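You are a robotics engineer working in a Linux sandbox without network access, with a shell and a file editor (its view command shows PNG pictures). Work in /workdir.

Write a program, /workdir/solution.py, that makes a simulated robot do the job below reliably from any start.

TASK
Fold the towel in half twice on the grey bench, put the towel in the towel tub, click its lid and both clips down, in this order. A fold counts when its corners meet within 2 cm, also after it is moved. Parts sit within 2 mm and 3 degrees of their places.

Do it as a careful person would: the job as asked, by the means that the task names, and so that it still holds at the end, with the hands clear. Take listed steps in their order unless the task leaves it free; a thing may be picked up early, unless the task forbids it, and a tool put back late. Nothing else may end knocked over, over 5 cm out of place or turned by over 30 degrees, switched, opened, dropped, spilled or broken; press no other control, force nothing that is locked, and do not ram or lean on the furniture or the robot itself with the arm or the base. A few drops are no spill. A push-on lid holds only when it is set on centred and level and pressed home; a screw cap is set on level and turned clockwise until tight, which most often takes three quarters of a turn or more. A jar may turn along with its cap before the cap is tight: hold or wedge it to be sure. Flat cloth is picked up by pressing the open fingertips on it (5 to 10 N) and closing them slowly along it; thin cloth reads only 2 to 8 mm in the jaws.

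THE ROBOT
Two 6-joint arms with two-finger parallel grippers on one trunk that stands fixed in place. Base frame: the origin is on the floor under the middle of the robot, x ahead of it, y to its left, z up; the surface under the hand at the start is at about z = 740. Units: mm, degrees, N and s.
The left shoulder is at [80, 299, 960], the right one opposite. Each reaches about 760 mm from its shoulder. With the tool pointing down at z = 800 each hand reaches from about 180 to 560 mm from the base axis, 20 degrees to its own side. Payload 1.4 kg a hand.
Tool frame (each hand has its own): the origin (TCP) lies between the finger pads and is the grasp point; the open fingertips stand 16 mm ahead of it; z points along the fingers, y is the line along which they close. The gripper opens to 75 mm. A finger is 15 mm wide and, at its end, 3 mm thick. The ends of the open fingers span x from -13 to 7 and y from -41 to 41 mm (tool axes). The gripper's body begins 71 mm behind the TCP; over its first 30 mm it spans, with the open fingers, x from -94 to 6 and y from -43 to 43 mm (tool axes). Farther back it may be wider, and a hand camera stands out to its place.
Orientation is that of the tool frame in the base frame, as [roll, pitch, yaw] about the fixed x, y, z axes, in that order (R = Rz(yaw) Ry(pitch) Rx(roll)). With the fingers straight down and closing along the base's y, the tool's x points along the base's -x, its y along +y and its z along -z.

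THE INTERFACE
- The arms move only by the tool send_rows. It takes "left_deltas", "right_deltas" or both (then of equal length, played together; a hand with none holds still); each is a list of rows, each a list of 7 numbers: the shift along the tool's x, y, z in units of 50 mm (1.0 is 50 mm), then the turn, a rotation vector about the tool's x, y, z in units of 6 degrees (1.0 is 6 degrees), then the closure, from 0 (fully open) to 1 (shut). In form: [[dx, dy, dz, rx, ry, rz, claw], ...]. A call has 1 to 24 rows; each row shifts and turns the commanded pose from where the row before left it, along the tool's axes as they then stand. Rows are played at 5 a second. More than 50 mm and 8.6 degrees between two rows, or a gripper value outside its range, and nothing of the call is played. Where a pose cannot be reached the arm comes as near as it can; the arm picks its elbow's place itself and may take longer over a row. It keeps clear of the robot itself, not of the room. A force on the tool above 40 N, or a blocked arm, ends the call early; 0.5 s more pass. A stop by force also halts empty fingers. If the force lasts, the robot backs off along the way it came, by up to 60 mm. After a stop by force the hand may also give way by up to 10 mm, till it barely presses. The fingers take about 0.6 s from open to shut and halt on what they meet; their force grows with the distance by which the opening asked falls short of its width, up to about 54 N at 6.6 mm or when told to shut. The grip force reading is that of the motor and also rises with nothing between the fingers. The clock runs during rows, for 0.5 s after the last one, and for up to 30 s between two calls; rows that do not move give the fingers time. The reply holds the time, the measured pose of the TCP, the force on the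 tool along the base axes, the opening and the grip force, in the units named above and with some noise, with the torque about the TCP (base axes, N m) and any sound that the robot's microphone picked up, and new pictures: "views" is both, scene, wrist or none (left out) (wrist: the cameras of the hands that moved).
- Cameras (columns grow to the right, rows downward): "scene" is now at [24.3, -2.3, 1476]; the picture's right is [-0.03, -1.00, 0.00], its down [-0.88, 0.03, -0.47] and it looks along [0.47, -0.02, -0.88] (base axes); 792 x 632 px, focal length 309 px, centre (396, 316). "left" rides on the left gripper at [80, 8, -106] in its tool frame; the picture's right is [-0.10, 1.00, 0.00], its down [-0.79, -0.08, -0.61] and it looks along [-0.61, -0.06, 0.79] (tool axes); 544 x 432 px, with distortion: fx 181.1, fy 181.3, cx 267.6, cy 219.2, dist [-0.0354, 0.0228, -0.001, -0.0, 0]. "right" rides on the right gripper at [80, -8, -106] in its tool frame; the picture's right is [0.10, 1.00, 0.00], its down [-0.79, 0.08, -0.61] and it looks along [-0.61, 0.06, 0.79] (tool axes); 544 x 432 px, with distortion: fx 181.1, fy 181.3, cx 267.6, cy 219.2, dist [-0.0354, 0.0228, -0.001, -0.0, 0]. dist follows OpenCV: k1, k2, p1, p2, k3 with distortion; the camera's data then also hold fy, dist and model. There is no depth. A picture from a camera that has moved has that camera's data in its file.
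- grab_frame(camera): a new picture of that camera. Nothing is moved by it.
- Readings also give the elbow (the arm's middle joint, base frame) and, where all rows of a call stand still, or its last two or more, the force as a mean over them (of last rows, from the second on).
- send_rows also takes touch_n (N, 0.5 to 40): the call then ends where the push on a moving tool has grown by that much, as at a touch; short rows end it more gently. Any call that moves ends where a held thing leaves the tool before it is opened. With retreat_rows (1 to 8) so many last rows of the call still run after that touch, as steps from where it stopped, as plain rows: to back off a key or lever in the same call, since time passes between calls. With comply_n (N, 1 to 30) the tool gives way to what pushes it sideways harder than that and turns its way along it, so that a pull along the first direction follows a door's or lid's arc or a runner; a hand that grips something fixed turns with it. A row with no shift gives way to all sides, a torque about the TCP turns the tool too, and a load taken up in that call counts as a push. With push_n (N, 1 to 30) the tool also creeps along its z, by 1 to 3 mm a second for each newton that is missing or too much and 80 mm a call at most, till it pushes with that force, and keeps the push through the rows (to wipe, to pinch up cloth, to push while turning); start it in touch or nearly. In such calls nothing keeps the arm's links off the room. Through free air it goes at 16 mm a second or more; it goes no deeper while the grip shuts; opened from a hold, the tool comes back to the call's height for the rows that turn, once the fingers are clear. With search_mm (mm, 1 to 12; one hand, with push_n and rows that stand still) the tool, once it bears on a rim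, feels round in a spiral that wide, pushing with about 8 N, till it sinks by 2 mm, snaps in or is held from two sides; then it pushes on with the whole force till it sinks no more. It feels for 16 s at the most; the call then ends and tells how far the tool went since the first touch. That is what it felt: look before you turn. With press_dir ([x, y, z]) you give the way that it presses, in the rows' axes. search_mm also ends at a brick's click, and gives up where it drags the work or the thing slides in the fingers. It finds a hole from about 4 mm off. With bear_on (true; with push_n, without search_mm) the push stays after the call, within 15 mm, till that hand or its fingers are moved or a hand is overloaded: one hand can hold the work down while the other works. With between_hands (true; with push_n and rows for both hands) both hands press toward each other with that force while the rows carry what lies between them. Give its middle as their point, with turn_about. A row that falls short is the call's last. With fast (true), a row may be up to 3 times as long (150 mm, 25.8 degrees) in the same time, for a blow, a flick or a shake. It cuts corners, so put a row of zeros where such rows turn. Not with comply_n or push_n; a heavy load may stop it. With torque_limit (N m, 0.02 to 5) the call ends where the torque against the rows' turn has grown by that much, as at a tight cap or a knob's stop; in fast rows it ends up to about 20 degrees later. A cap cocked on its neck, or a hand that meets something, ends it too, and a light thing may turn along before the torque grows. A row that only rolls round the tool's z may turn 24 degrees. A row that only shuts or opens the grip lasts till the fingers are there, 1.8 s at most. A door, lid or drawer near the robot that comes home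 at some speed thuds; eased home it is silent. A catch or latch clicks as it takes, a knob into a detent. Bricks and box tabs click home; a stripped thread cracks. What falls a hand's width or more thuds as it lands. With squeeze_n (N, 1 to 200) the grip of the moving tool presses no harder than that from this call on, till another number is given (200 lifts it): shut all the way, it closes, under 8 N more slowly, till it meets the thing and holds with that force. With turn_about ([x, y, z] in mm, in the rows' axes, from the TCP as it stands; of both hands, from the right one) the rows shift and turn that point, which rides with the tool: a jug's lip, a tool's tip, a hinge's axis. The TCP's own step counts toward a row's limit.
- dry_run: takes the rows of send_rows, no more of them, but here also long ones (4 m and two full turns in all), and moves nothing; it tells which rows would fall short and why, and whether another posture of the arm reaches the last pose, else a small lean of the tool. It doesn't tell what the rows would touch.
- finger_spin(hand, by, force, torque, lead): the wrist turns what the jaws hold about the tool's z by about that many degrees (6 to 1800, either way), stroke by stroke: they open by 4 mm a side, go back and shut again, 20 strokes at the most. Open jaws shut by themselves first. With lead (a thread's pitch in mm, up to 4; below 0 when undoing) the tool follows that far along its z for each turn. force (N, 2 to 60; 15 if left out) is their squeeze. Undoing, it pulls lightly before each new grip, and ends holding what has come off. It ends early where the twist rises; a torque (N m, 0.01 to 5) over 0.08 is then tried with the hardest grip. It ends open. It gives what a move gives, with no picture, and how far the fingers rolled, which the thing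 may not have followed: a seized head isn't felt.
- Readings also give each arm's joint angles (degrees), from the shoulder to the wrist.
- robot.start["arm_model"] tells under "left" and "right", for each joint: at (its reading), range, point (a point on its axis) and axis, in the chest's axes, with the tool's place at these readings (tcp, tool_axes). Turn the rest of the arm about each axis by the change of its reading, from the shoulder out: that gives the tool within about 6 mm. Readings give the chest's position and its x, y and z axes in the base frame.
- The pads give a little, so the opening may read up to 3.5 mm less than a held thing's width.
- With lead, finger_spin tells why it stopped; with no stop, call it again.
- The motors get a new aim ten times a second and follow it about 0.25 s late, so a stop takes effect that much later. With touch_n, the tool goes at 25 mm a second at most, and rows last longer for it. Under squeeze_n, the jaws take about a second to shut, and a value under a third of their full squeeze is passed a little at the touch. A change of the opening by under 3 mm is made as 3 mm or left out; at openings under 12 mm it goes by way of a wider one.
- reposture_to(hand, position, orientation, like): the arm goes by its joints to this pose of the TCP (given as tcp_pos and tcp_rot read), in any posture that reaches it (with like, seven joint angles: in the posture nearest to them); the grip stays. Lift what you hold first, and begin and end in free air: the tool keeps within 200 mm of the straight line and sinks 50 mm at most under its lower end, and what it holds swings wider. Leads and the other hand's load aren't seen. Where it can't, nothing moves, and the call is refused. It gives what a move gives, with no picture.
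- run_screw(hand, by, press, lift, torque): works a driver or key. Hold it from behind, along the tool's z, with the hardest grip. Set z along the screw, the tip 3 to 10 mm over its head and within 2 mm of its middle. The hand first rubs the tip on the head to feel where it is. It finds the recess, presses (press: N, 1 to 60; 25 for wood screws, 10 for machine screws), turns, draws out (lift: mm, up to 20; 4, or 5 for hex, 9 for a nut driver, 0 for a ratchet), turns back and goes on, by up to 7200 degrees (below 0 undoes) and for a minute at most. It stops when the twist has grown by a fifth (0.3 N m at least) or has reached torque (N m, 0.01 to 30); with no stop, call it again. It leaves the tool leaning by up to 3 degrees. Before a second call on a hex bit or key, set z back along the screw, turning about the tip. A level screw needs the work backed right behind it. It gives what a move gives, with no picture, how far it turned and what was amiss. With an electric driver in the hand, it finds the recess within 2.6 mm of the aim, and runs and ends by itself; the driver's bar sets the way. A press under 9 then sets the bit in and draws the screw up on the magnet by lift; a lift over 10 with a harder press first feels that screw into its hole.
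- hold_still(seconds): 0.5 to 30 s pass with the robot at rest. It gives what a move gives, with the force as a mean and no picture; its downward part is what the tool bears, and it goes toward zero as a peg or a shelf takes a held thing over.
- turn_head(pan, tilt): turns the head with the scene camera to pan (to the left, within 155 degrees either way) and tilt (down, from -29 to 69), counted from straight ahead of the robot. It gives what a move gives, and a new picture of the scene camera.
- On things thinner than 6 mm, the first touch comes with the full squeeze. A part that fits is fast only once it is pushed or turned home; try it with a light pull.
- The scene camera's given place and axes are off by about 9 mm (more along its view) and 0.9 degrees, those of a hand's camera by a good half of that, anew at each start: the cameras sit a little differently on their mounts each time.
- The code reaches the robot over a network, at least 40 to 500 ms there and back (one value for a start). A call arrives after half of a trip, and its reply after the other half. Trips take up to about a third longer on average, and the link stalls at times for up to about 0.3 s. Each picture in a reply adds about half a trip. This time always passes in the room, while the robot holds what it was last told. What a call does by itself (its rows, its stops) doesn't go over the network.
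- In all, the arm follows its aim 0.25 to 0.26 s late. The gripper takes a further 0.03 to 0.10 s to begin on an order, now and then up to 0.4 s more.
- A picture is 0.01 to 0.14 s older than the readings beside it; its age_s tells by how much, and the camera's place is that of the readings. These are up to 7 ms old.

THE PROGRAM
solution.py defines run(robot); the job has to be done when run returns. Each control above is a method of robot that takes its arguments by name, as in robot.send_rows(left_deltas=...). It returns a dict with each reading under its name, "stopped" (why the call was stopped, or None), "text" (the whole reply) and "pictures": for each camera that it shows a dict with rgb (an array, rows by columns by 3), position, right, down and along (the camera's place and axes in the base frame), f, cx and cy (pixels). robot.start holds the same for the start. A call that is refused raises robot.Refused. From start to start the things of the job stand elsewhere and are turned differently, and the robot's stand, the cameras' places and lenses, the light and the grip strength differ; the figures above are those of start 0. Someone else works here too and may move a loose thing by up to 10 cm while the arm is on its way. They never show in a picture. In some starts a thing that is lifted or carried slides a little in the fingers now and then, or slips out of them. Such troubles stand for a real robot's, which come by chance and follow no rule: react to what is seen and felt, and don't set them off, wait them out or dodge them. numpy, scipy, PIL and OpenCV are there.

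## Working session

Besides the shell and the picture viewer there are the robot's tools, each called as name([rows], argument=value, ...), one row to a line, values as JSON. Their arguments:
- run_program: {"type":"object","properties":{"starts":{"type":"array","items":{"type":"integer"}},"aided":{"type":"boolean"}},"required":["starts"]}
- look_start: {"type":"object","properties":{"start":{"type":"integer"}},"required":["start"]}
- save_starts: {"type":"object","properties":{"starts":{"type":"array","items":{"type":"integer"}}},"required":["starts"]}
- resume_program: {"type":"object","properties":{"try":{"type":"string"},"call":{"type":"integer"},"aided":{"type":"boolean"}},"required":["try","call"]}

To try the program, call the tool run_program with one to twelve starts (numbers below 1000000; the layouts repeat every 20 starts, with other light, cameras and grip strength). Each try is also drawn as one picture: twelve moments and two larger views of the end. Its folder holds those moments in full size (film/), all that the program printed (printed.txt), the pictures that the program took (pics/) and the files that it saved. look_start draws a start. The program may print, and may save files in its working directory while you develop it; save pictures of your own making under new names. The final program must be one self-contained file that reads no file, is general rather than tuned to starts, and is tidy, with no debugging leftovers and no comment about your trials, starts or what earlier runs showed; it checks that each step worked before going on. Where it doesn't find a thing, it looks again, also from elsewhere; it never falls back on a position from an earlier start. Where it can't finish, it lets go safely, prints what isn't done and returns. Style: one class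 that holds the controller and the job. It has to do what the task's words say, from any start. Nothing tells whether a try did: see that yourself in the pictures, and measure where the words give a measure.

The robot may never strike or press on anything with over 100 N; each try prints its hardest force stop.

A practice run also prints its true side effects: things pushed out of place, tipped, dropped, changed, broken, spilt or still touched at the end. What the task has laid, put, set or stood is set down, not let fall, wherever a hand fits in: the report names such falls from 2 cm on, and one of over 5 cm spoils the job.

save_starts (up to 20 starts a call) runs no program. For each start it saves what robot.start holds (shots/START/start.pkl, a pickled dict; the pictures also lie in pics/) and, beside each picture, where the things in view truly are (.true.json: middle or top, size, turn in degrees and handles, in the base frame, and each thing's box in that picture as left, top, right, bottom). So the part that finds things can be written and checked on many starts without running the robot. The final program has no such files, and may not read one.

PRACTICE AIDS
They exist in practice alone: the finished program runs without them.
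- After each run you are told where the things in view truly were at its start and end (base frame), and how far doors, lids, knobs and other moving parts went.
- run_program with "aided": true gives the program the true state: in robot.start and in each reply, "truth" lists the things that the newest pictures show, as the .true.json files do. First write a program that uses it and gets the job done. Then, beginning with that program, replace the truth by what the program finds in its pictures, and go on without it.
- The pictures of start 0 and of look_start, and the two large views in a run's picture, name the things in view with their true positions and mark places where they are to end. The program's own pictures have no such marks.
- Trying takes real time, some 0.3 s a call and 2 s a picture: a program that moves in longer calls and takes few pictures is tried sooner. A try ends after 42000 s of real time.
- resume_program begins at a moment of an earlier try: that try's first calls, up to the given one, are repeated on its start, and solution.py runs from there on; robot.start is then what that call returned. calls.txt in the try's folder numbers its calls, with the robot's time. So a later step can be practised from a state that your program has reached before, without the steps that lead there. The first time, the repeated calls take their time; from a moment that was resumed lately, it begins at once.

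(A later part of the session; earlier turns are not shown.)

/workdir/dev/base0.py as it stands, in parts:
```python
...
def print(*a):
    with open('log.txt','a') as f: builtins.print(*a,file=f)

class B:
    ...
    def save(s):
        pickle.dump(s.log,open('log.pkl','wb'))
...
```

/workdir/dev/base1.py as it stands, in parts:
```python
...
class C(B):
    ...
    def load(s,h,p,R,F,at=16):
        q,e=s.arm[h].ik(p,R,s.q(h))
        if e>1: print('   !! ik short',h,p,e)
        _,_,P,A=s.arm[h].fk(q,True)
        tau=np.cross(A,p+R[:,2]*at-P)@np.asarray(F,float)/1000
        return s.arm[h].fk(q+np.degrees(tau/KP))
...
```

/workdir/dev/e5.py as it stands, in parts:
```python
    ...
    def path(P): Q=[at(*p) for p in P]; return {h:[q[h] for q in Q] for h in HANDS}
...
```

```bash
cd /workdir/dev; sed -n 330,720p job.py
```

```text
        stagger = 0 if self.layers == 2 else length - PACKET_LENGTH
        self.hems = middle + toward(turn + 90) * (stagger - length / 2), turn
        droops = self.hems[0][1] < -10
        if abs(width - TOWEL[0] / 2) > 28 or not (0.6 if droops else 0.84) < length * self.layers / 2 / TOWEL[1] < 1.16:
            raise RuntimeError("the corners of the towel do not meet")
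        return middle

    def slide_folded(self, start, end, first_yaw, last_yaw):
        """Slide the folded towel under the fingertips from one place to another, while the hand turns."""
        start, end = (self.spot(*place[:2], 1.5 * self.layers) for place in (start, end))
        way = [dict(p=p, R=facing(self.bench[1] + yaw))
               for p, yaw in zip(np.linspace(start, end, 3), np.linspace(first_yaw, last_yaw, 3))]
        drag = unit(end - start) * SLIDE_FORCE / 2 / (1 + abs(last_yaw - first_yaw) / 45)
        self.move(20, 8, right=[dict(way[0], p=start + Z * 50), dict(p=start + Z * 15)])
        self.move(8, right=[way[0], dict(force=-Z * SLIDE_FORCE), dict(force=drag - Z * SLIDE_FORCE), *way[1:], {},
                            dict(force=NO_FORCE), dict(p=end + Z * 24)])

    def slide_to_edge(self, overhang):
        """Slide the folded towel until its hems, on average, overhang the bench's end so far, and square to it."""
        for _ in range(3):
            hems, turn = self.hems
            if abs(hems[1] + overhang) < 3.5 and abs(turn) < 4:
                return
            behind = max(overhang, -hems[1]) + FULL_OPENING / 2 + 16
            self.slide_folded(hems + toward(turn + 90) * behind - X * 5, (hems[0] - 5, behind - overhang + 1), turn, 0)
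            self.see_folded()

    def hem_way(self, *places, turn=0.0):
        """Waypoints for the hand that holds the hems, from places on the bench with a height and a roll each."""
        return [self.waypoint("right", self.spot(x, inset, height), self.bench[1] + turn, self.hem_tilt, roll)
                for x, inset, height, roll in places]

    def take_hems(self):
        """Grip all layers by their faces where they overhang the bench, and lift them a little.

        Too thin a grip means too little overhang; too thick a one, crumpled hems or the bench's edge in the jaws.
        Gives how far ahead the hand is, and where it holds, from the middle of the hems."""
        overhang, inset, (thinnest, thickest) = OVERHANG[self.layers], -4.0, THICKNESS[self.layers]

        def holds_all():
            return thinnest < self.opening("right") < thickest

        for height in (2, 0, -2, 2, 0):
            self.slide_to_edge(overhang)
            hems, turn = self.hems
            x, yaw = hems[0] + HEM_GRIP[self.layers], self.bench[1] + turn
            p, outside = self.spot(x, inset, height), self.spot(x, -37, height)
            R = self.attitude("right", [p, outside], yaw, 15, 55)
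            self.move(35, 8, right=[dict(p=outside + Z * 60, R=R, opening=FULL_OPENING), dict(p=outside)])
            closing = [dict(p=p - Z * opening / 30, opening=opening) for opening in (60, 48, 36, 24)]
            self.move(10, right=[dict(p=p - Z * 2), {}, *closing])
            self.move(hold=4, squeeze=HEM_SQUEEZE, right=dict(opening=0))
            hold = (self.place_of(self.pose("right")[0]) - hems) @ turned(Z * turn)
            self.hem_tilt = np.degrees(np.arcsin(R[:, 2] @ toward(yaw)))
            if holds_all() and self.move(18, right=self.hem_way((x, 0, 25, 50))) and holds_all():
                return x, hold[:2]
            overhang, inset = np.add((-hems[1], inset), (4, 0.5) if self.opening("right") < thickest else (-4, -3))
            self.move(10, right=[dict(p=p + Z * 4, R=R), dict(opening=30), {}, dict(p=outside)])
            self.see_folded()
        raise RuntimeError("cannot grip all layers of the folded towel")

    def carry_hems(self, way, step=16, hold=0):
        if self.opening("right") < EMPTY or not self.move(step, hold=hold, right=way):
            raise RuntimeError("the towel slipped from the fingers")

    def second_fold(self):
        """Lift the strip's right end, which draws its left end near, and lay the one on the other.

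        The held end is first set down beyond the other, where it shows how far it reaches from the fingers."""
        x, (ahead, depth) = self.take_hems()
        hanging = self.hem_way((x, 0, 200, 10), (x, 45, 165, 0))
        self.carry_hems(self.hem_way((x, 12, 80, 30), (x, 5, 160, 15)) + hanging, hold=1)
        outline = self.place_of(self.see_towel(self.view("right")))
        middle, turn, size = box_round(outline[outline[:, 1] > outline[:, 1].max() - 80])
        axes, goal = turned(Z * turn), np.array([ahead, size[1] / 2 - depth, 0])

        def way(shift, *places):
            return self.hem_way(*[(*(middle + axes @ (goal + shift + Y * along))[:2], height, roll)
                                  for along, height, roll in places], turn=turn)

        def see_corner():
            outline = (self.place_of(self.see_towel(self.view("right"), 4)) - middle) @ axes
            end = extent(outline, -X * 68, 90, 60)[1]
            return np.array([extent(outline, Y * (end - 5), 0, 10)[0], end, 0])

        approach = (-95, 135, -15), (-45, 90, -28), (-34, 68, -30)
        landing = (-14, 42, -30), (-5, 24, -26), (0, 13, -20)
        self.carry_hems(way(Y * 18, *approach, *landing), hold=1)
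        reach = see_corner() - Y * 18 - X * RAISED_CORNER
        self.carry_hems(way(0, (-15, 70, -30), (-95, 160, -15)) + hanging + way(Y * -6, *approach), hold=1)
        shift = np.clip(np.nan_to_num(see_corner() - reach), (-5, -14, 0), (7, 16, 0)) - Y * LAYER_CREEP
        self.carry_hems(way(shift, *landing), hold=1)
        self.move(16, right=[dict(opening=16), dict(opening=30), {}, *way(shift, (8, 30, -20), (14, 60, -20))])
        self.layers, self.hems = 4, (middle + axes @ (goal + Y * depth), turn + 180)

    def turn_packet(self):
        """Turn the twice folded towel half round, so that its hems come to the bench's end."""
        for _ in range(4):
            middle, turn = self.see_folded(), self.hems[1]
            if abs(turn) < 15:
                return
            self.slide_folded(middle, (middle[0], PACKET_LENGTH / 2 - OVERHANG[4]), 10 + turn / 2, 10 - turn / 2)
            self.hems = np.array([middle[0], -OVERHANG[4], 0]), 0
        raise RuntimeError("cannot turn the folded towel")

    def take_packet(self):
        """Take up the twice folded towel by its hems, and let it hang."""
        x, (_, depth) = self.take_hems()
        self.drape = PACKET_LENGTH - depth
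        self.carry_hems(self.hem_way((x, 22, 80, 25), (x, 90, 155, 0),
                                     (x, 120, self.drape + 30, 0), (x, 90, self.drape + 85, 0)))

    def look_past_packet(self):
        """Take the hanging towel aside, and find the tub anew."""
        self.move(22, 6, hold=1, right=self.hem_way((TOWEL_REACH, -40, self.drape + 85, 0)))
        self.look_for("tub")

    def lay_packet(self):
        """Set the hanging towel's fold down at one end of the tub and draw the rest down toward the other.

        The hand leans well over as the fold lands, since a bend at the fingers shifts one half along the other."""

        def at(along, height, lean):
            rim, R = self.tub_pose()
            yaw = wrapped(heading(R[:, 1]) - 45, 180) + 45
            p = over(rim + toward(yaw - 90) * along + toward(yaw) * (HEM_GRIP[4] - 5), height)
            return dict(p=p, R=facing(yaw, self.hem_tilt, -lean))

        drape, end = self.drape, 105 - self.drape
        self.move(22, 6, hold=2, right=at(55, drape + 85, 12))
        if not self.refine(self.view("scene"), ("tub",), (3, 2, 1.5), 0.35):
            self.look_past_packet()
            self.move(22, 6, hold=2, right=at(55, drape + 85, 12))
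        self.carry_hems([at(56, drape + 42, 36), at(92, drape + 18, 45), at(90, drape + 6, 45), at(35, drape - 30, 44),
                         at(end + 40, 80, 37), at(end + 11, 40, 34), at(end + 4, 24, 28), at(end, 13, 20)], 14)
        self.move(12, right=[dict(opening=16), dict(opening=30), {},
                             at(end - 8, 30, 20), at(end - 14, 60, 20), at(end - 14, 100, 20)])

    # ---- The tub ----

    def take_tub(self):
        """Grip the tub's left wall."""

        def at_wall(height, inward=0):
            rim, R = self.tub_pose()
            yaw = wrapped(heading(R[:, 0]), 90)
            half = np.abs(toward(yaw + 90) @ R[:, :2]) @ TUB_RIM[:2] / 2
            p = rim + toward(yaw + 90) * half - toward(yaw) * 30 - Z * 24
            return dict(p=p + Z * height - toward(yaw + 90) * inward,
                        R=self.attitude("left", [p, p + Z * 100], yaw, 15))

        for _ in range(4):
            self.travel(left=dict(at_wall(100, 60), opening=45))
            if self.refine(self.view("left"), ("tub",), (14, 8, 4, 2), 0.35):
                self.move(20, hold=1, left=[at_wall(50), at_wall(10), at_wall(0), {}, dict(opening=0)])
                if EMPTY < self.opening("left") < 10:
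                    return
            self.release("left")
            self.park("left")
            self.look_for("tub", "lid")
        raise RuntimeError("cannot grip the tub")

    def fetch_tub(self):
        """Slide the held tub round the lid to where both hands reach it."""
        (rim, R), (tip, hand_R), taken = self.tub_pose(), self.pose("left"), self.lid_outline()
        turn = turned(Z * wrapped(self.bench[1] - heading(R[:, 0]), 90))
        half = np.abs(turned(Z * -self.bench[1]) @ turn @ R)[:2, :2] @ (CLIP_PIVOT[0], TUB_RIM[1] / 2 + 2)
        x, inset, _ = self.place_of(rim)
        lane = max(x - 8, min(x + 8, taken[:, 0].max() + half[0] + 8))
        goal = (max(380, self.homes["lid"][0][0] + 10),
                max(half[1] + 10, min(taken[:, 1].min() - half[1] - 20, self.place_of(Y * -60)[1])))
        self.move(18, 4, hold=1, left=[dict(p=self.spot(*place, TUB_HEIGHT) + turn @ (tip - rim), R=turn @ hand_R)
                                       for place in ((lane, inset - 50), (lane, goal[1]), goal)])
        new_tip, new_R = self.pose("left")
        turn = turned(Z * turn_of(new_R @ hand_R.T)[2])
        self.suppose("tub", (*(new_tip + turn @ (rim - tip))[:2], heading(turn @ R[:, 0])), (8, 8, 4))
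        self.release("left", opening=30, lift=100)
        seen = self.refine(self.view("left"), ("tub",), (18, 10, 4, 2), 0.3)
        self.park("left")
        if not (seen and self.refine(self.view("scene"), ("tub",), (3, 2, 1.5), 0.35)):
            self.look_past_packet()

    def pack(self):
        """Put the folded towel in the tub."""
        self.turn_packet()
        self.slide_to_edge(OVERHANG[4])
        self.look_for("tub", "lid")
        self.take_tub()
        self.take_packet()
        self.fetch_tub()
        self.lay_packet()
        self.park("right")
        view = self.view("scene")
        self.suppose("tub", self.state[self.slots["tub"]], (6, 6, 3))
        if not self.refine(view, ("tub",), (4, 2, 1.5), 0.55):
            self.look_for("tub")
        rim, R = self.tub_pose()
        if not (np.abs((self.see_towel(view, 12) - rim) @ R)[:, :2] < np.array(TUB_RIM[:2]) / 2 + 8).all():
            raise RuntimeError("the towel does not lie inside the tub")

    # ---- The lid ----

    def lid_turn(self, R):
        """The turn, mostly none or a quarter to the left, that brings the lid in line with these axes."""
        return wrapped(heading(R[:, 0]) - heading(self.lid_pose()[1][:, 0]) - 45, 180) + 45

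    def take_handle(self, yaw, goal, goal_R):
        """Grip the lid's handle with the hand's heading nearest to yaw, tilted so that it can bring it to the goal."""
        there = self.attitude("left", [over(goal, SEAT + HANDLE_GRIP + 30)], yaw + self.lid_turn(goal_R), 20)
        tilt = np.degrees(np.arccos(-there[2, 2]))
        for height in (110, 0):
            lid, lid_R = self.lid_pose()
            quarters = round((yaw - heading(lid_R[:, 0])) / 90)
            p, R = lid + lid_R[:, 2] * HANDLE_GRIP, lid_R @ facing(90 * quarters, tilt)
            if height:
                self.travel(left=dict(p=p + Z * height, R=R, opening=FULL_OPENING if quarters % 2 else 45))
                if not self.refine(self.view("left"), ("lid",), (14, 8, 4, 2)):
                    return False
        self.move(20, left=[dict(p=p + Z * 35, R=R), dict(p=p + Z * 10), dict(p=p), {}, {}, dict(opening=0)])
        tip, R = self.pose("left")
        self.grip = R.T @ (lid - tip), R.T @ lid_R
        if self.opening("left") > 10 and self.see_held_lid("left"):
            return np.linalg.norm(self.grip[0]) < HANDLE_GRIP + 8
        return False

    def see_held_lid(self, *cameras):
        """Measure how the lid sits in the hand."""
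        tip, hand_R = self.pose("left")
        p, R = tip + hand_R @ self.grip[0], hand_R @ self.grip[1]
        yaw = heading(R[:, 0])
        self.suppose("lid", (*(p - Z * BENCH), *turn_of(R @ turned(-Z * yaw))[:2], yaw), (4, 4, 3, 2, 2, 2))
        shares = [self.refine(self.view(name), ("lid",), (4, 2, 2) if name == "scene" else (24, 14, 8, 4, 2), 0.15)
                  for name in cameras]
        p, R = self.lid_pose()
        self.grip, self.held = (hand_R.T @ (p - tip), hand_R.T @ R), (p, R, self.aim["left"])
        return any(shares)

    def carry_lid(self, p, R):
        """The waypoint that brings the held lid from where it was last seen to this pose."""
        lid, lid_R, aim = self.held
        return dict(p=p + R @ lid_R.T @ (aim["p"] - lid), R=R @ lid_R.T @ aim["R"])

    def set_lid(self):
        """Carry the held lid over the tub, centre it by sight, and press it on. True where it snapped home."""
        rim, R = self.tub_pose()
        seat, (lid, lid_R) = over(rim, SEAT), self.lid_pose()
        R = turned(Z * (heading(lid_R[:, 0]) + self.lid_turn(R)))
        if not self.move(20, 6, hold=2, left=[self.carry_lid(over(lid, SEAT + 35), turned(Z * heading(lid_R[:, 0]))),
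                                              self.carry_lid(seat + Z * 35, R), self.carry_lid(seat + Z * 25, R)]):
            return False
        for height in (17, 15):
            if not (self.see_held_lid("left", "scene")
                    and self.move(8, hold=1, left=self.carry_lid(seat + Z * height, R))):
                return False
        self.heard = ""
        self.move(4, left=[self.carry_lid(seat, R), dict(force=-Z * 2)])
        for radius in (6, 12):
            if "snap" not in self.heard:
                self.move(left=[self.carry_lid(seat + toward(angle) * radius, R) for angle in range(0, 400, 40)]
                          + [self.carry_lid(seat, R)])
        for force in (12, 25):
            self.move(left=dict(force=-Z * force))
            if "snap" in self.heard:
                break
        self.move(left=dict(force=-Z))
        return self.see_held_lid("left", "scene") and "snap" in self.heard

    def put_lid_on(self):
        """A lid that slips is taken up where it fell; one that does not snap on is laid back and taken anew."""
        rest = self.lid_pose()
        for _ in range(6):
            if self.take_handle(wrapped(heading(self.lid_pose()[1][:, 0]) + 45, 180) - 45, *self.tub_pose()):
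                if self.set_lid():
                    return
                if self.opening("left") > 10:
                    lid, R = self.lid_pose()
                    self.move(20, 6, left=[self.carry_lid(over(lid, SEAT + 35), R),
                                           self.carry_lid(over(rest[0], SEAT + 35), rest[1]), self.carry_lid(*rest)])
            self.release("left")
            self.park("left")
            self.look_for("fallen_lid")
            if self.lid_pose()[0][2] < BENCH + 10:
                self.look_for("lid", "tub")
                rest = self.lid_pose()
        raise RuntimeError("the lid does not snap onto the tub")

    def slide_tub(self, yaw, *places):
        """Slide the closed tub by its handle through these places, turning it to yaw on the way to the first."""
        R = turned(Z * yaw)
        self.move(14, 5, hold=1, left=[self.carry_lid(over(place, SEAT), R) for place in places])
        self.see_held_lid("left")
        self.release("left", lift=110)

    def see_closed_lid(self, hand):
        x, y, *_, yaw = self.state[self.slots["lid"]]
        self.suppose("lid", (x, y, SEAT, 0, 0, yaw), (8, 8, 0.1, 0.05, 0.05, 4))
        return self.refine(self.view(hand), ("lid",), (20, 10, 4, 2))

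    def close_clip(self, hand, force):
        """Sweep the clip on this hand's side down with one fingertip, bear on the lid with the other, and squeeze.

        True where it clicked."""
        side, opening, lid = SIDE[hand], 58.0, self.lid_pose()[0]
        lookout = self.waypoint(hand, lid + Y * side * 40 + Z * 130, self.bench[1], 20)
        self.travel(**{hand: dict(lookout, opening=opening)})
        if not self.see_closed_lid(hand):
            self.park(hand)
            self.look_for("closed_lid")
            return False
        lid, R = self.lid_pose()
        yaw, roll = wrapped(heading(R[:, 0]) + 90, 180), -30.0 * side
        outward = toward(yaw + 90 * side)
        pivot = lid + outward * CLIP_PIVOT[0] + Z * CLIP_PIVOT[1] - facing(yaw, 0, roll)[:, 1] * side * opening / 2
        points = [pivot + outward * out + Z * up for out, up in ((22, 55), (22, 15), (22, -4), (18, -15), (11, -23))]
        self.heard = ""
        self.move(30, 8, **{hand: [dict(p=points[0] + Z * 20, R=self.attitude(hand, points, yaw, 10, roll)),
                                   dict(p=points[0])]})
        self.move(6, squeeze=200, **{hand: [dict(p=p) for p in points[1:]] + [dict(force=-Z * force)]})
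        for squeeze in (8, 14, 20, 26):
            if "click" not in self.heard:
                self.move(**{hand: [dict(opening=opening - squeeze, p=points[-1] + Z * 0.5 * (k % 2))
                                    for k in range(3)]})
        self.move(30, 8, **{hand: [dict(opening=opening + 10), {}, dict(force=NO_FORCE), dict(p=points[0] + Z * 40)]})
        return "click" in self.heard

    def close_clips(self):
        """Bring the tub in front of the robot, with a clip to either side, and close them."""
        (lid, R), (x, y, _) = self.lid_pose(), self.homes["lid"][0]
        yaw = heading(R[:, 0])
        self.slide_tub(yaw + wrapped(self.bench[1] + 135 - yaw, 180) - 45, (max(410, x + 40), min(y - 50, 100)))
        self.see_closed_lid("left")
        for hand in HANDS:
            if not any(self.close_clip(hand, force) for force in (16, 20, 24, 28)):
                raise RuntimeError(f"the {hand} clip does not click down")
            self.park(hand)

    def return_tub(self):
        """Slide the closed tub back to where it stood, a finger's width short of the wall."""
        home, R = self.homes["tub"]
        home = home - toward(self.bench[1]) * 10
        for _ in range(3):
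            if self.take_handle(-self.lid_turn(R), home, R):
                lid, lid_R = self.lid_pose()
                self.slide_tub(heading(lid_R[:, 0]) + self.lid_turn(R),
                               (home[0] - 70, lid[1]), (home[0] - 20, home[1]), home)
                return
            self.release("left")
            self.park("left")
            self.look_for("closed_lid")
        raise RuntimeError("cannot grip the lid's handle")

    # ---- The job ----

    def give_up(self):
        """Set down whatever is held, let go, and take the hands away."""
        for hand in HANDS:
            try:
                if self.aim[hand]["opening"] == 0 and self.opening(hand) > EMPTY:
                    tip = self.pose(hand)[0]
                    self.move(15, **{hand: dict(p=over(tip, min(tip[2] - BENCH, 30)), force=NO_FORCE)})
                self.release(hand)
                self.park(hand)
            except (RuntimeError, self.robot.Refused) as trouble:
                print(f"The {hand} hand could not be taken away: {trouble}")

    def run(self):
        steps = [("find the things", self.survey), ("fold the towel once", self.first_fold),
                 ("fold it again", self.second_fold), ("put it in the tub", self.pack),
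                 ("click the lid on", self.put_lid_on), ("click both clips down", self.close_clips),
                 ("slide the tub back", self.return_tub)]
        for k, (_, step) in enumerate(steps):
            try:
                step()
            except (RuntimeError, self.robot.Refused) as trouble:
                print(f"Stopped: {trouble}. Not done: {', '.join(name for name, _ in steps[k:])}.")
                self.give_up()
                return
        self.park(*HANDS)
        print("The towel lies folded in the tub, and the lid and both clips are down.")


def run(robot):
    TowelPacker(robot).run()
```

```bash
cd /workdir; ls runs/095_start5012 runs/095_start5012/pics | head -100; sed -n 1,70p runs/095_start5012/calls.txt | cut -c1-200; cat dev/mont.py
```

```text
runs/095_start5012:
calls.txt
film
film.png
pics
printed.txt
solution.py

runs/095_start5012/pics:
000_left.json
000_left.png
000_right.json
000_right.png
000_scene.json
000_scene.png
002_scene.json
002_scene.png
005_left.json
005_left.png
006_right.json
006_right.png
013_left.json
013_left.png
014_right.json
014_right.png
017_left.json
017_left.png
018_right.json
018_right.png
020_right.json
020_right.png
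023_left.json
023_left.png
024_right.json
024_right.png
033_right.json
033_right.png
042_right.json
042_right.png
045_right.json
045_right.png
049_right.json
049_right.png
055_right.json
055_right.png
062_right.json
062_right.png
067_right.json
067_right.png
072_right.json
072_right.png
077_right.json
077_right.png
078_scene.json
078_scene.png
080_left.json
080_left.png
086_right.json
086_right.png
092_right.json
092_right.png
097_right.json
097_right.png
104_right.json
104_right.png
109_right.json
109_right.png
113_right.json
113_right.png
119_right.json
119_right.png
130_left.json
130_left.png
132_scene.json
132_scene.png
134_scene.json
134_scene.png
140_scene.json
140_scene.png
142_left.json
142_left.png
144_left.json
144_left.png
147_left.json
147_left.png
148_scene.json
148_scene.png
150_left.json
150_left.png
151_scene.json
151_scene.png
156_left.json
156_left.png
157_scene.json
157_scene.png
159_left.json
159_left.png
161_left.json
161_left.png
163_left.json
1 4.4 s send_rows
2 4.6 s grab_frame
3 11.5 s send_rows
4 11.7 s grab_frame
5 12.0 s grab_frame
6 16.9 s send_rows
7 21.2 s send_rows
8 22.9 s send_rows
9 27.3 s send_rows
10 27.5 s grab_frame
11 27.9 s grab_frame
12 31.2 s send_rows
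13 31.4 s grab_frame
14 31.8 s grab_frame
15 35.0 s send_rows
16 35.2 s grab_frame
17 40.0 s send_rows
18 40.2 s grab_frame
19 40.5 s grab_frame
20 45.0 s send_rows
21 49.3 s send_rows
22 52.3 s send_rows
23 57.7 s send_rows
24 61.8 s send_rows
25 62.0 s grab_frame
26 64.9 s send_rows
27 68.1 s send_rows
28 71.0 s send_rows
29 72.2 s send_rows
30 76.5 s send_rows
31 76.7 s grab_frame
32 81.8 s send_rows
33 82.0 s grab_frame
34 87.7 s send_rows
35 91.2 s send_rows
36 91.5 s grab_frame
37 93.7 s send_rows
38 96.2 s send_rows
39 98.8 s send_rows
40 99.0 s grab_frame
41 102.8 s send_rows
42 108.4 s send_rows
43 112.3 s send_rows
44 116.3 s send_rows
45 116.5 s grab_frame
46 118.5 s send_rows
47 122.1 s send_rows
48 124.0 s send_rows
49 124.2 s grab_frame
50 126.3 s send_rows
51 130.3 s send_rows
52 132.2 s send_rows
53 132.4 s grab_frame
54 134.5 s send_rows
55 138.4 s send_rows
56 140.3 s send_rows
57 140.5 s grab_frame
58 140.9 s grab_frame
59 145.2 s send_rows
60 145.4 s grab_frame
61 148.8 s send_rows
62 150.7 s send_rows
63 154.6 s send_rows
64 156.6 s send_rows
65 156.8 s grab_frame
66 158.8 s send_rows
67 163.2 s send_rows
68 165.1 s send_rows
69 165.3 s grab_frame
70 167.4 s send_rows
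import sys
from PIL import Image, ImageDraw
# usage: mont.py out cols scale file[:l,t,r,b] ...
out,cols,sc=sys.argv[1],int(sys.argv[2]),float(sys.argv[3]); ims=[]
for a in sys.argv[4:]:
    f,*c=a.split(':'); im=Image.open(f).convert('RGB')
    if c: im=im.crop(tuple(map(int,c[0].split(','))))
    k=sc if len(c)<2 else float(c[1])
    im=im.resize((int(im.width*k),int(im.height*k)),Image.BICUBIC); ImageDraw.Draw(im).text((3,3),f.split('/')[-1],fill='red'); ims.append(im)
w=max(i.width for i in ims);h=max(i.height for i in ims)
W=Image.new('RGB',(w*cols,h*((len(ims)+cols-1)//cols)))
for i,im in enumerate(ims): W.paste(im,(i%cols*w,i//cols*h))
W.save(out)
```

```bash
cd /workdir; P=runs/095_start5012/pics; python3 dev/mont.py pics/z.png 3 1.15 $P/023_left.png $P/024_right.png $P/033_right.png $P/042_right.png $P/045_right.png $P/049_right.png $P/055_right.png $P/062_right.png $P/067_right.png; ls runs/095_start5012/film; ls runs/095_start5011/pics | grep png | tr '\n' ' '; ls runs/095_start5010/pics | grep png | tr '\n' ' '
```

```text
00_0s.png
01_23s.png
02_52s.png
03_77s.png
04_99s.png
05_132s.png
06_157s.png
07_198s.png
08_250s.png
09_283s.png
10_312s.png
11_373s.png
000_left.png 000_right.png 000_scene.png 002_scene.png 005_left.png 006_right.png 013_left.png 014_right.png 017_left.png 018_right.png 020_left.png 021_right.png 024_left.png 027_left.png 028_right.png 032_left.png 040_left.png 041_right.png 049_left.png 050_right.png 057_left.png 058_right.png 061_left.png 062_right.png 064_left.png 068_left.png 069_right.png 078_right.png 085_right.png 088_right.png 092_right.png 096_right.png 103_right.png 107_right.png 108_scene.png 111_left.png 123_left.png 126_scene.png 128_scene.png 134_scene.png 136_left.png 138_left.png 141_left.png 142_scene.png 144_left.png 145_scene.png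 150_left.png 151_scene.png 153_left.png 155_left.png 157_left.png 169_right.png 180_left.png 182_left.png 186_left.png 000_left.png 000_right.png 000_scene.png 002_scene.png 005_left.png 006_right.png 013_left.png 014_right.png 016_left.png 017_right.png 020_left.png 022_left.png 025_left.png 027_left.png 028_right.png 037_right.png 046_right.png 048_right.png 053_right.png 058_right.png 066_right.png 067_scene.png 069_left.png 083_left.png 085_scene.png 087_scene.png 093_scene.png 095_left.png 097_left.png 100_left.png 101_scene.png 103_left.png 104_scene.png 109_left.png 110_scene.png 112_left.png 114_left.png 117_left.png 128_right.png 139_left.png 142_left.png 144_left.png 
```

View /workdir/pics/z.png

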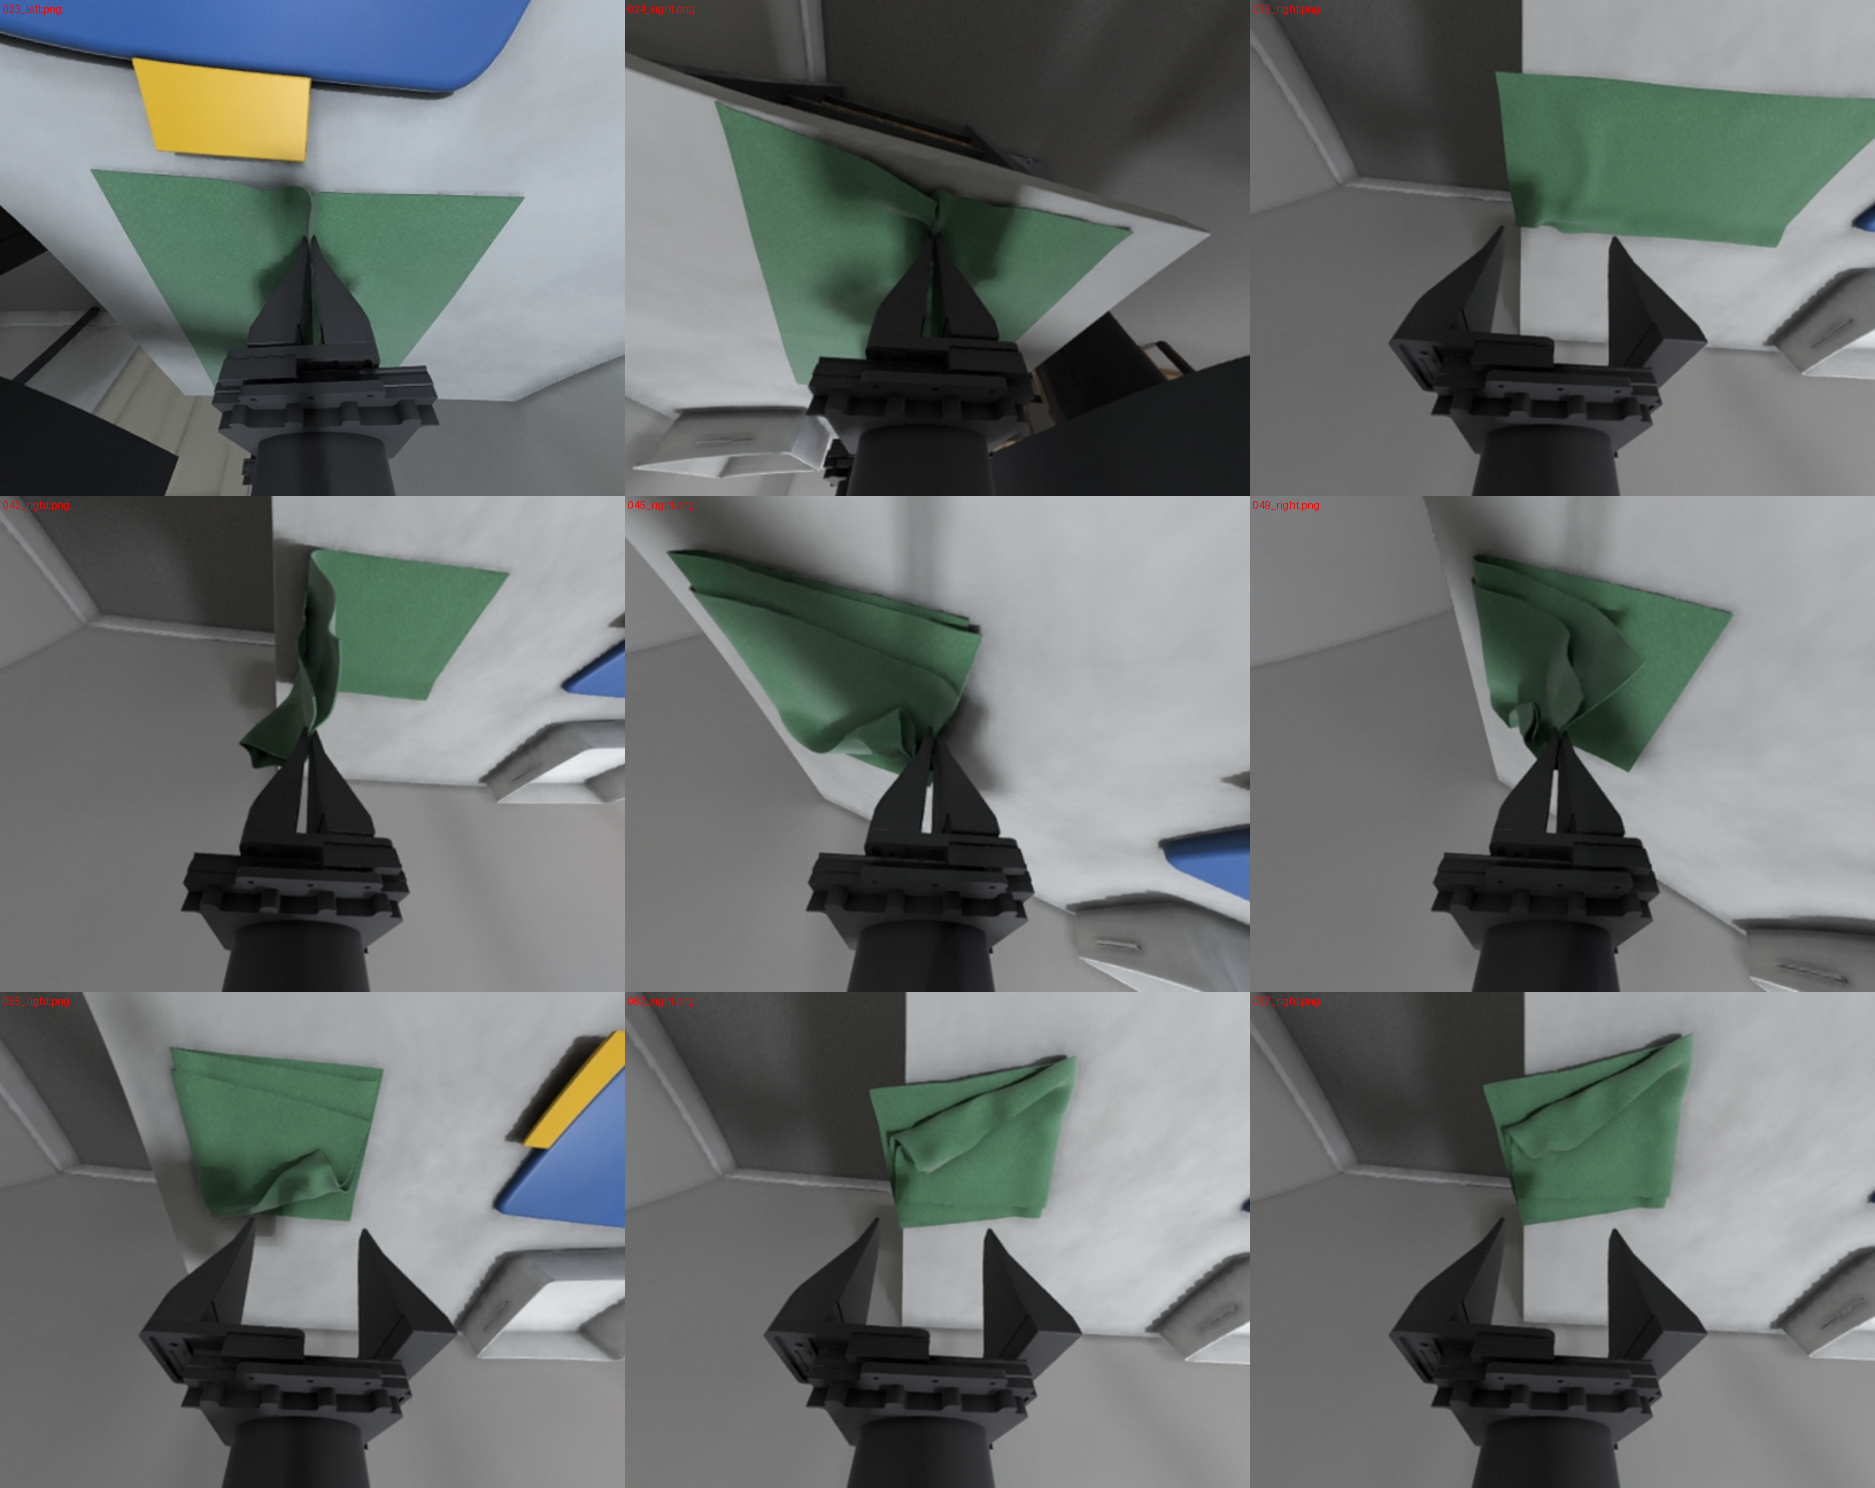

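```bash
cd /workdir; cat runs/095_start5012/pics/042_right.json | head -40; cat > dev/hang.py <<'E'
import sys,glob,json,os,numpy as np
def hanging(run):
    """the right camera's pictures while the strip's end hangs, and the ones that follow"""
    fs=sorted(glob.glob(run+'/pics/*_right.png'))
    for k,f in enumerate(fs):
        j=json.load(open(f[:-4]+'.json'))
        if k>3 and j['position'][2]>740+165+70 and j['position'][1]<-60:
            nxt=[json.load(open(g[:-4]+'.json')) for g in fs[k+1:k+2]]
            if nxt and nxt[0]['position'][2]<740+150 and abs(nxt[0]['right'][2])>0.15: return fs[k:k+5]
    return None
if __name__=='__main__':
    from PIL import Image,ImageDraw
    idx=int(sys.argv[1]); box=tuple(map(int,sys.argv[2].split(','))); sc=float(sys.argv[3]); cols=int(sys.argv[4])
    ims=[]
    for b in sys.argv[5:]:
        for run in sorted(glob.glob(f'/workdir/runs/{b}*')):
            h=hanging(run)
            if not h or len(h)<=idx: print('none',run); continue
            im=Image.open(h[idx]).convert('RGB').crop(box); im=im.resize((int(im.width*sc),int(im.height*sc)),Image.BICUBIC)
            ImageDraw.Draw(im).text((2,2),os.path.basename(run).replace('_start','/')+' '+os.path.basename(h[idx])[:3],fill='red'); ims.append(im)
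    w,h=ims[0].size; W=Image.new('RGB',(w*cols,h*((len(ims)+cols-1)//cols)))
    for i,im in enumerate(ims): W.paste(im,(i%cols*w,i//cols*h))
    W.save('/workdir/pics/z.png'); print(len(ims),W.size)
E
python3 dev/hang.py 0 180,20,380,270 1.15 8 093 094 095; ls runs | cut -d_ -f1 | sort | uniq -c | tail -30 | tr '\n' ' '
```

```text
{"position": [302.6, -268.7, 999.0], "right": [-0.1296, 0.9915, -0.013], "down": [0.5383, 0.0814, 0.8388], "along": [0.8327, 0.1016, -0.5443], "f": 181.1, "cx": 267.6, "cy": 219.2, "fy": 181.3, "dist": [-0.0354, 0.0228, -0.001, -0.0, 0], "model": "radial", "age_s": 0.034}32 (1832, 1148)
      1 063       1 064       1 065       1 066       1 067       1 068       1 069       1 070       1 071       1 072       1 073      12 074       1 075       1 076      12 077      12 078      10 079       2 080      12 088       1 089       1 090       1 091       1 092      10 093      12 094      10 095       1 096       1 097       1 098       1 099 
```

View /workdir/pics/z.png

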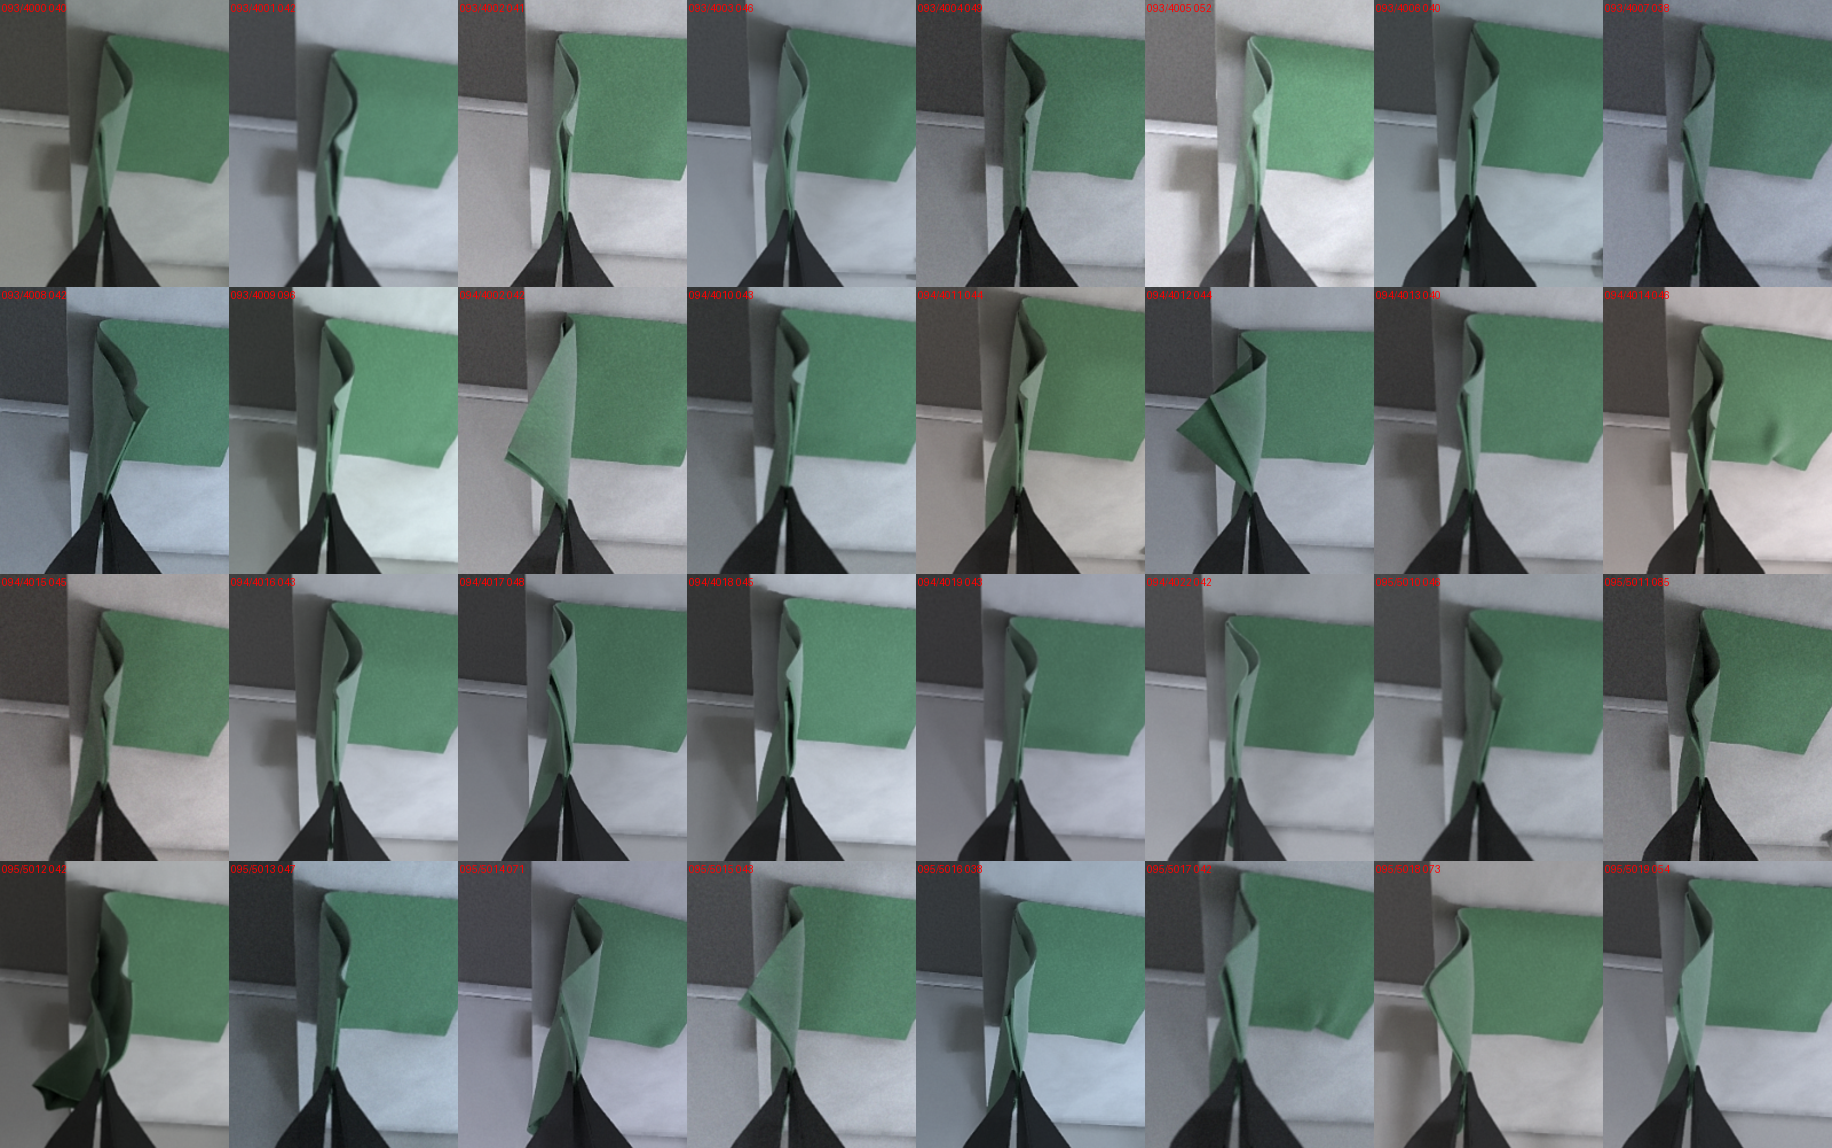

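```bash
cd /workdir; P=runs/095_start5010/pics; python3 dev/mont.py pics/z.png 3 1.1 $P/037_right.png $P/046_right.png $P/048_right.png $P/053_right.png $P/058_right.png $P/066_right.png; python3 -c "
from PIL import Image
im=Image.open('runs/095_start5012/film/04_99s.png');print(im.size)"; sed -n 22,48p runs/095_start5012/calls.txt | tr '\n' ';'
```

```text
(640, 400)
22 52.3 s send_rows;23 57.7 s send_rows;24 61.8 s send_rows;25 62.0 s grab_frame;26 64.9 s send_rows;27 68.1 s send_rows;28 71.0 s send_rows;29 72.2 s send_rows;30 76.5 s send_rows;31 76.7 s grab_frame;32 81.8 s send_rows;33 82.0 s grab_frame;34 87.7 s send_rows;35 91.2 s send_rows;36 91.5 s grab_frame;37 93.7 s send_rows;38 96.2 s send_rows;39 98.8 s send_rows;40 99.0 s grab_frame;41 102.8 s send_rows;42 108.4 s send_rows;43 112.3 s send_rows;44 116.3 s send_rows;45 116.5 s grab_frame;46 118.5 s send_rows;47 122.1 s send_rows;48 124.0 s send_rows;
```

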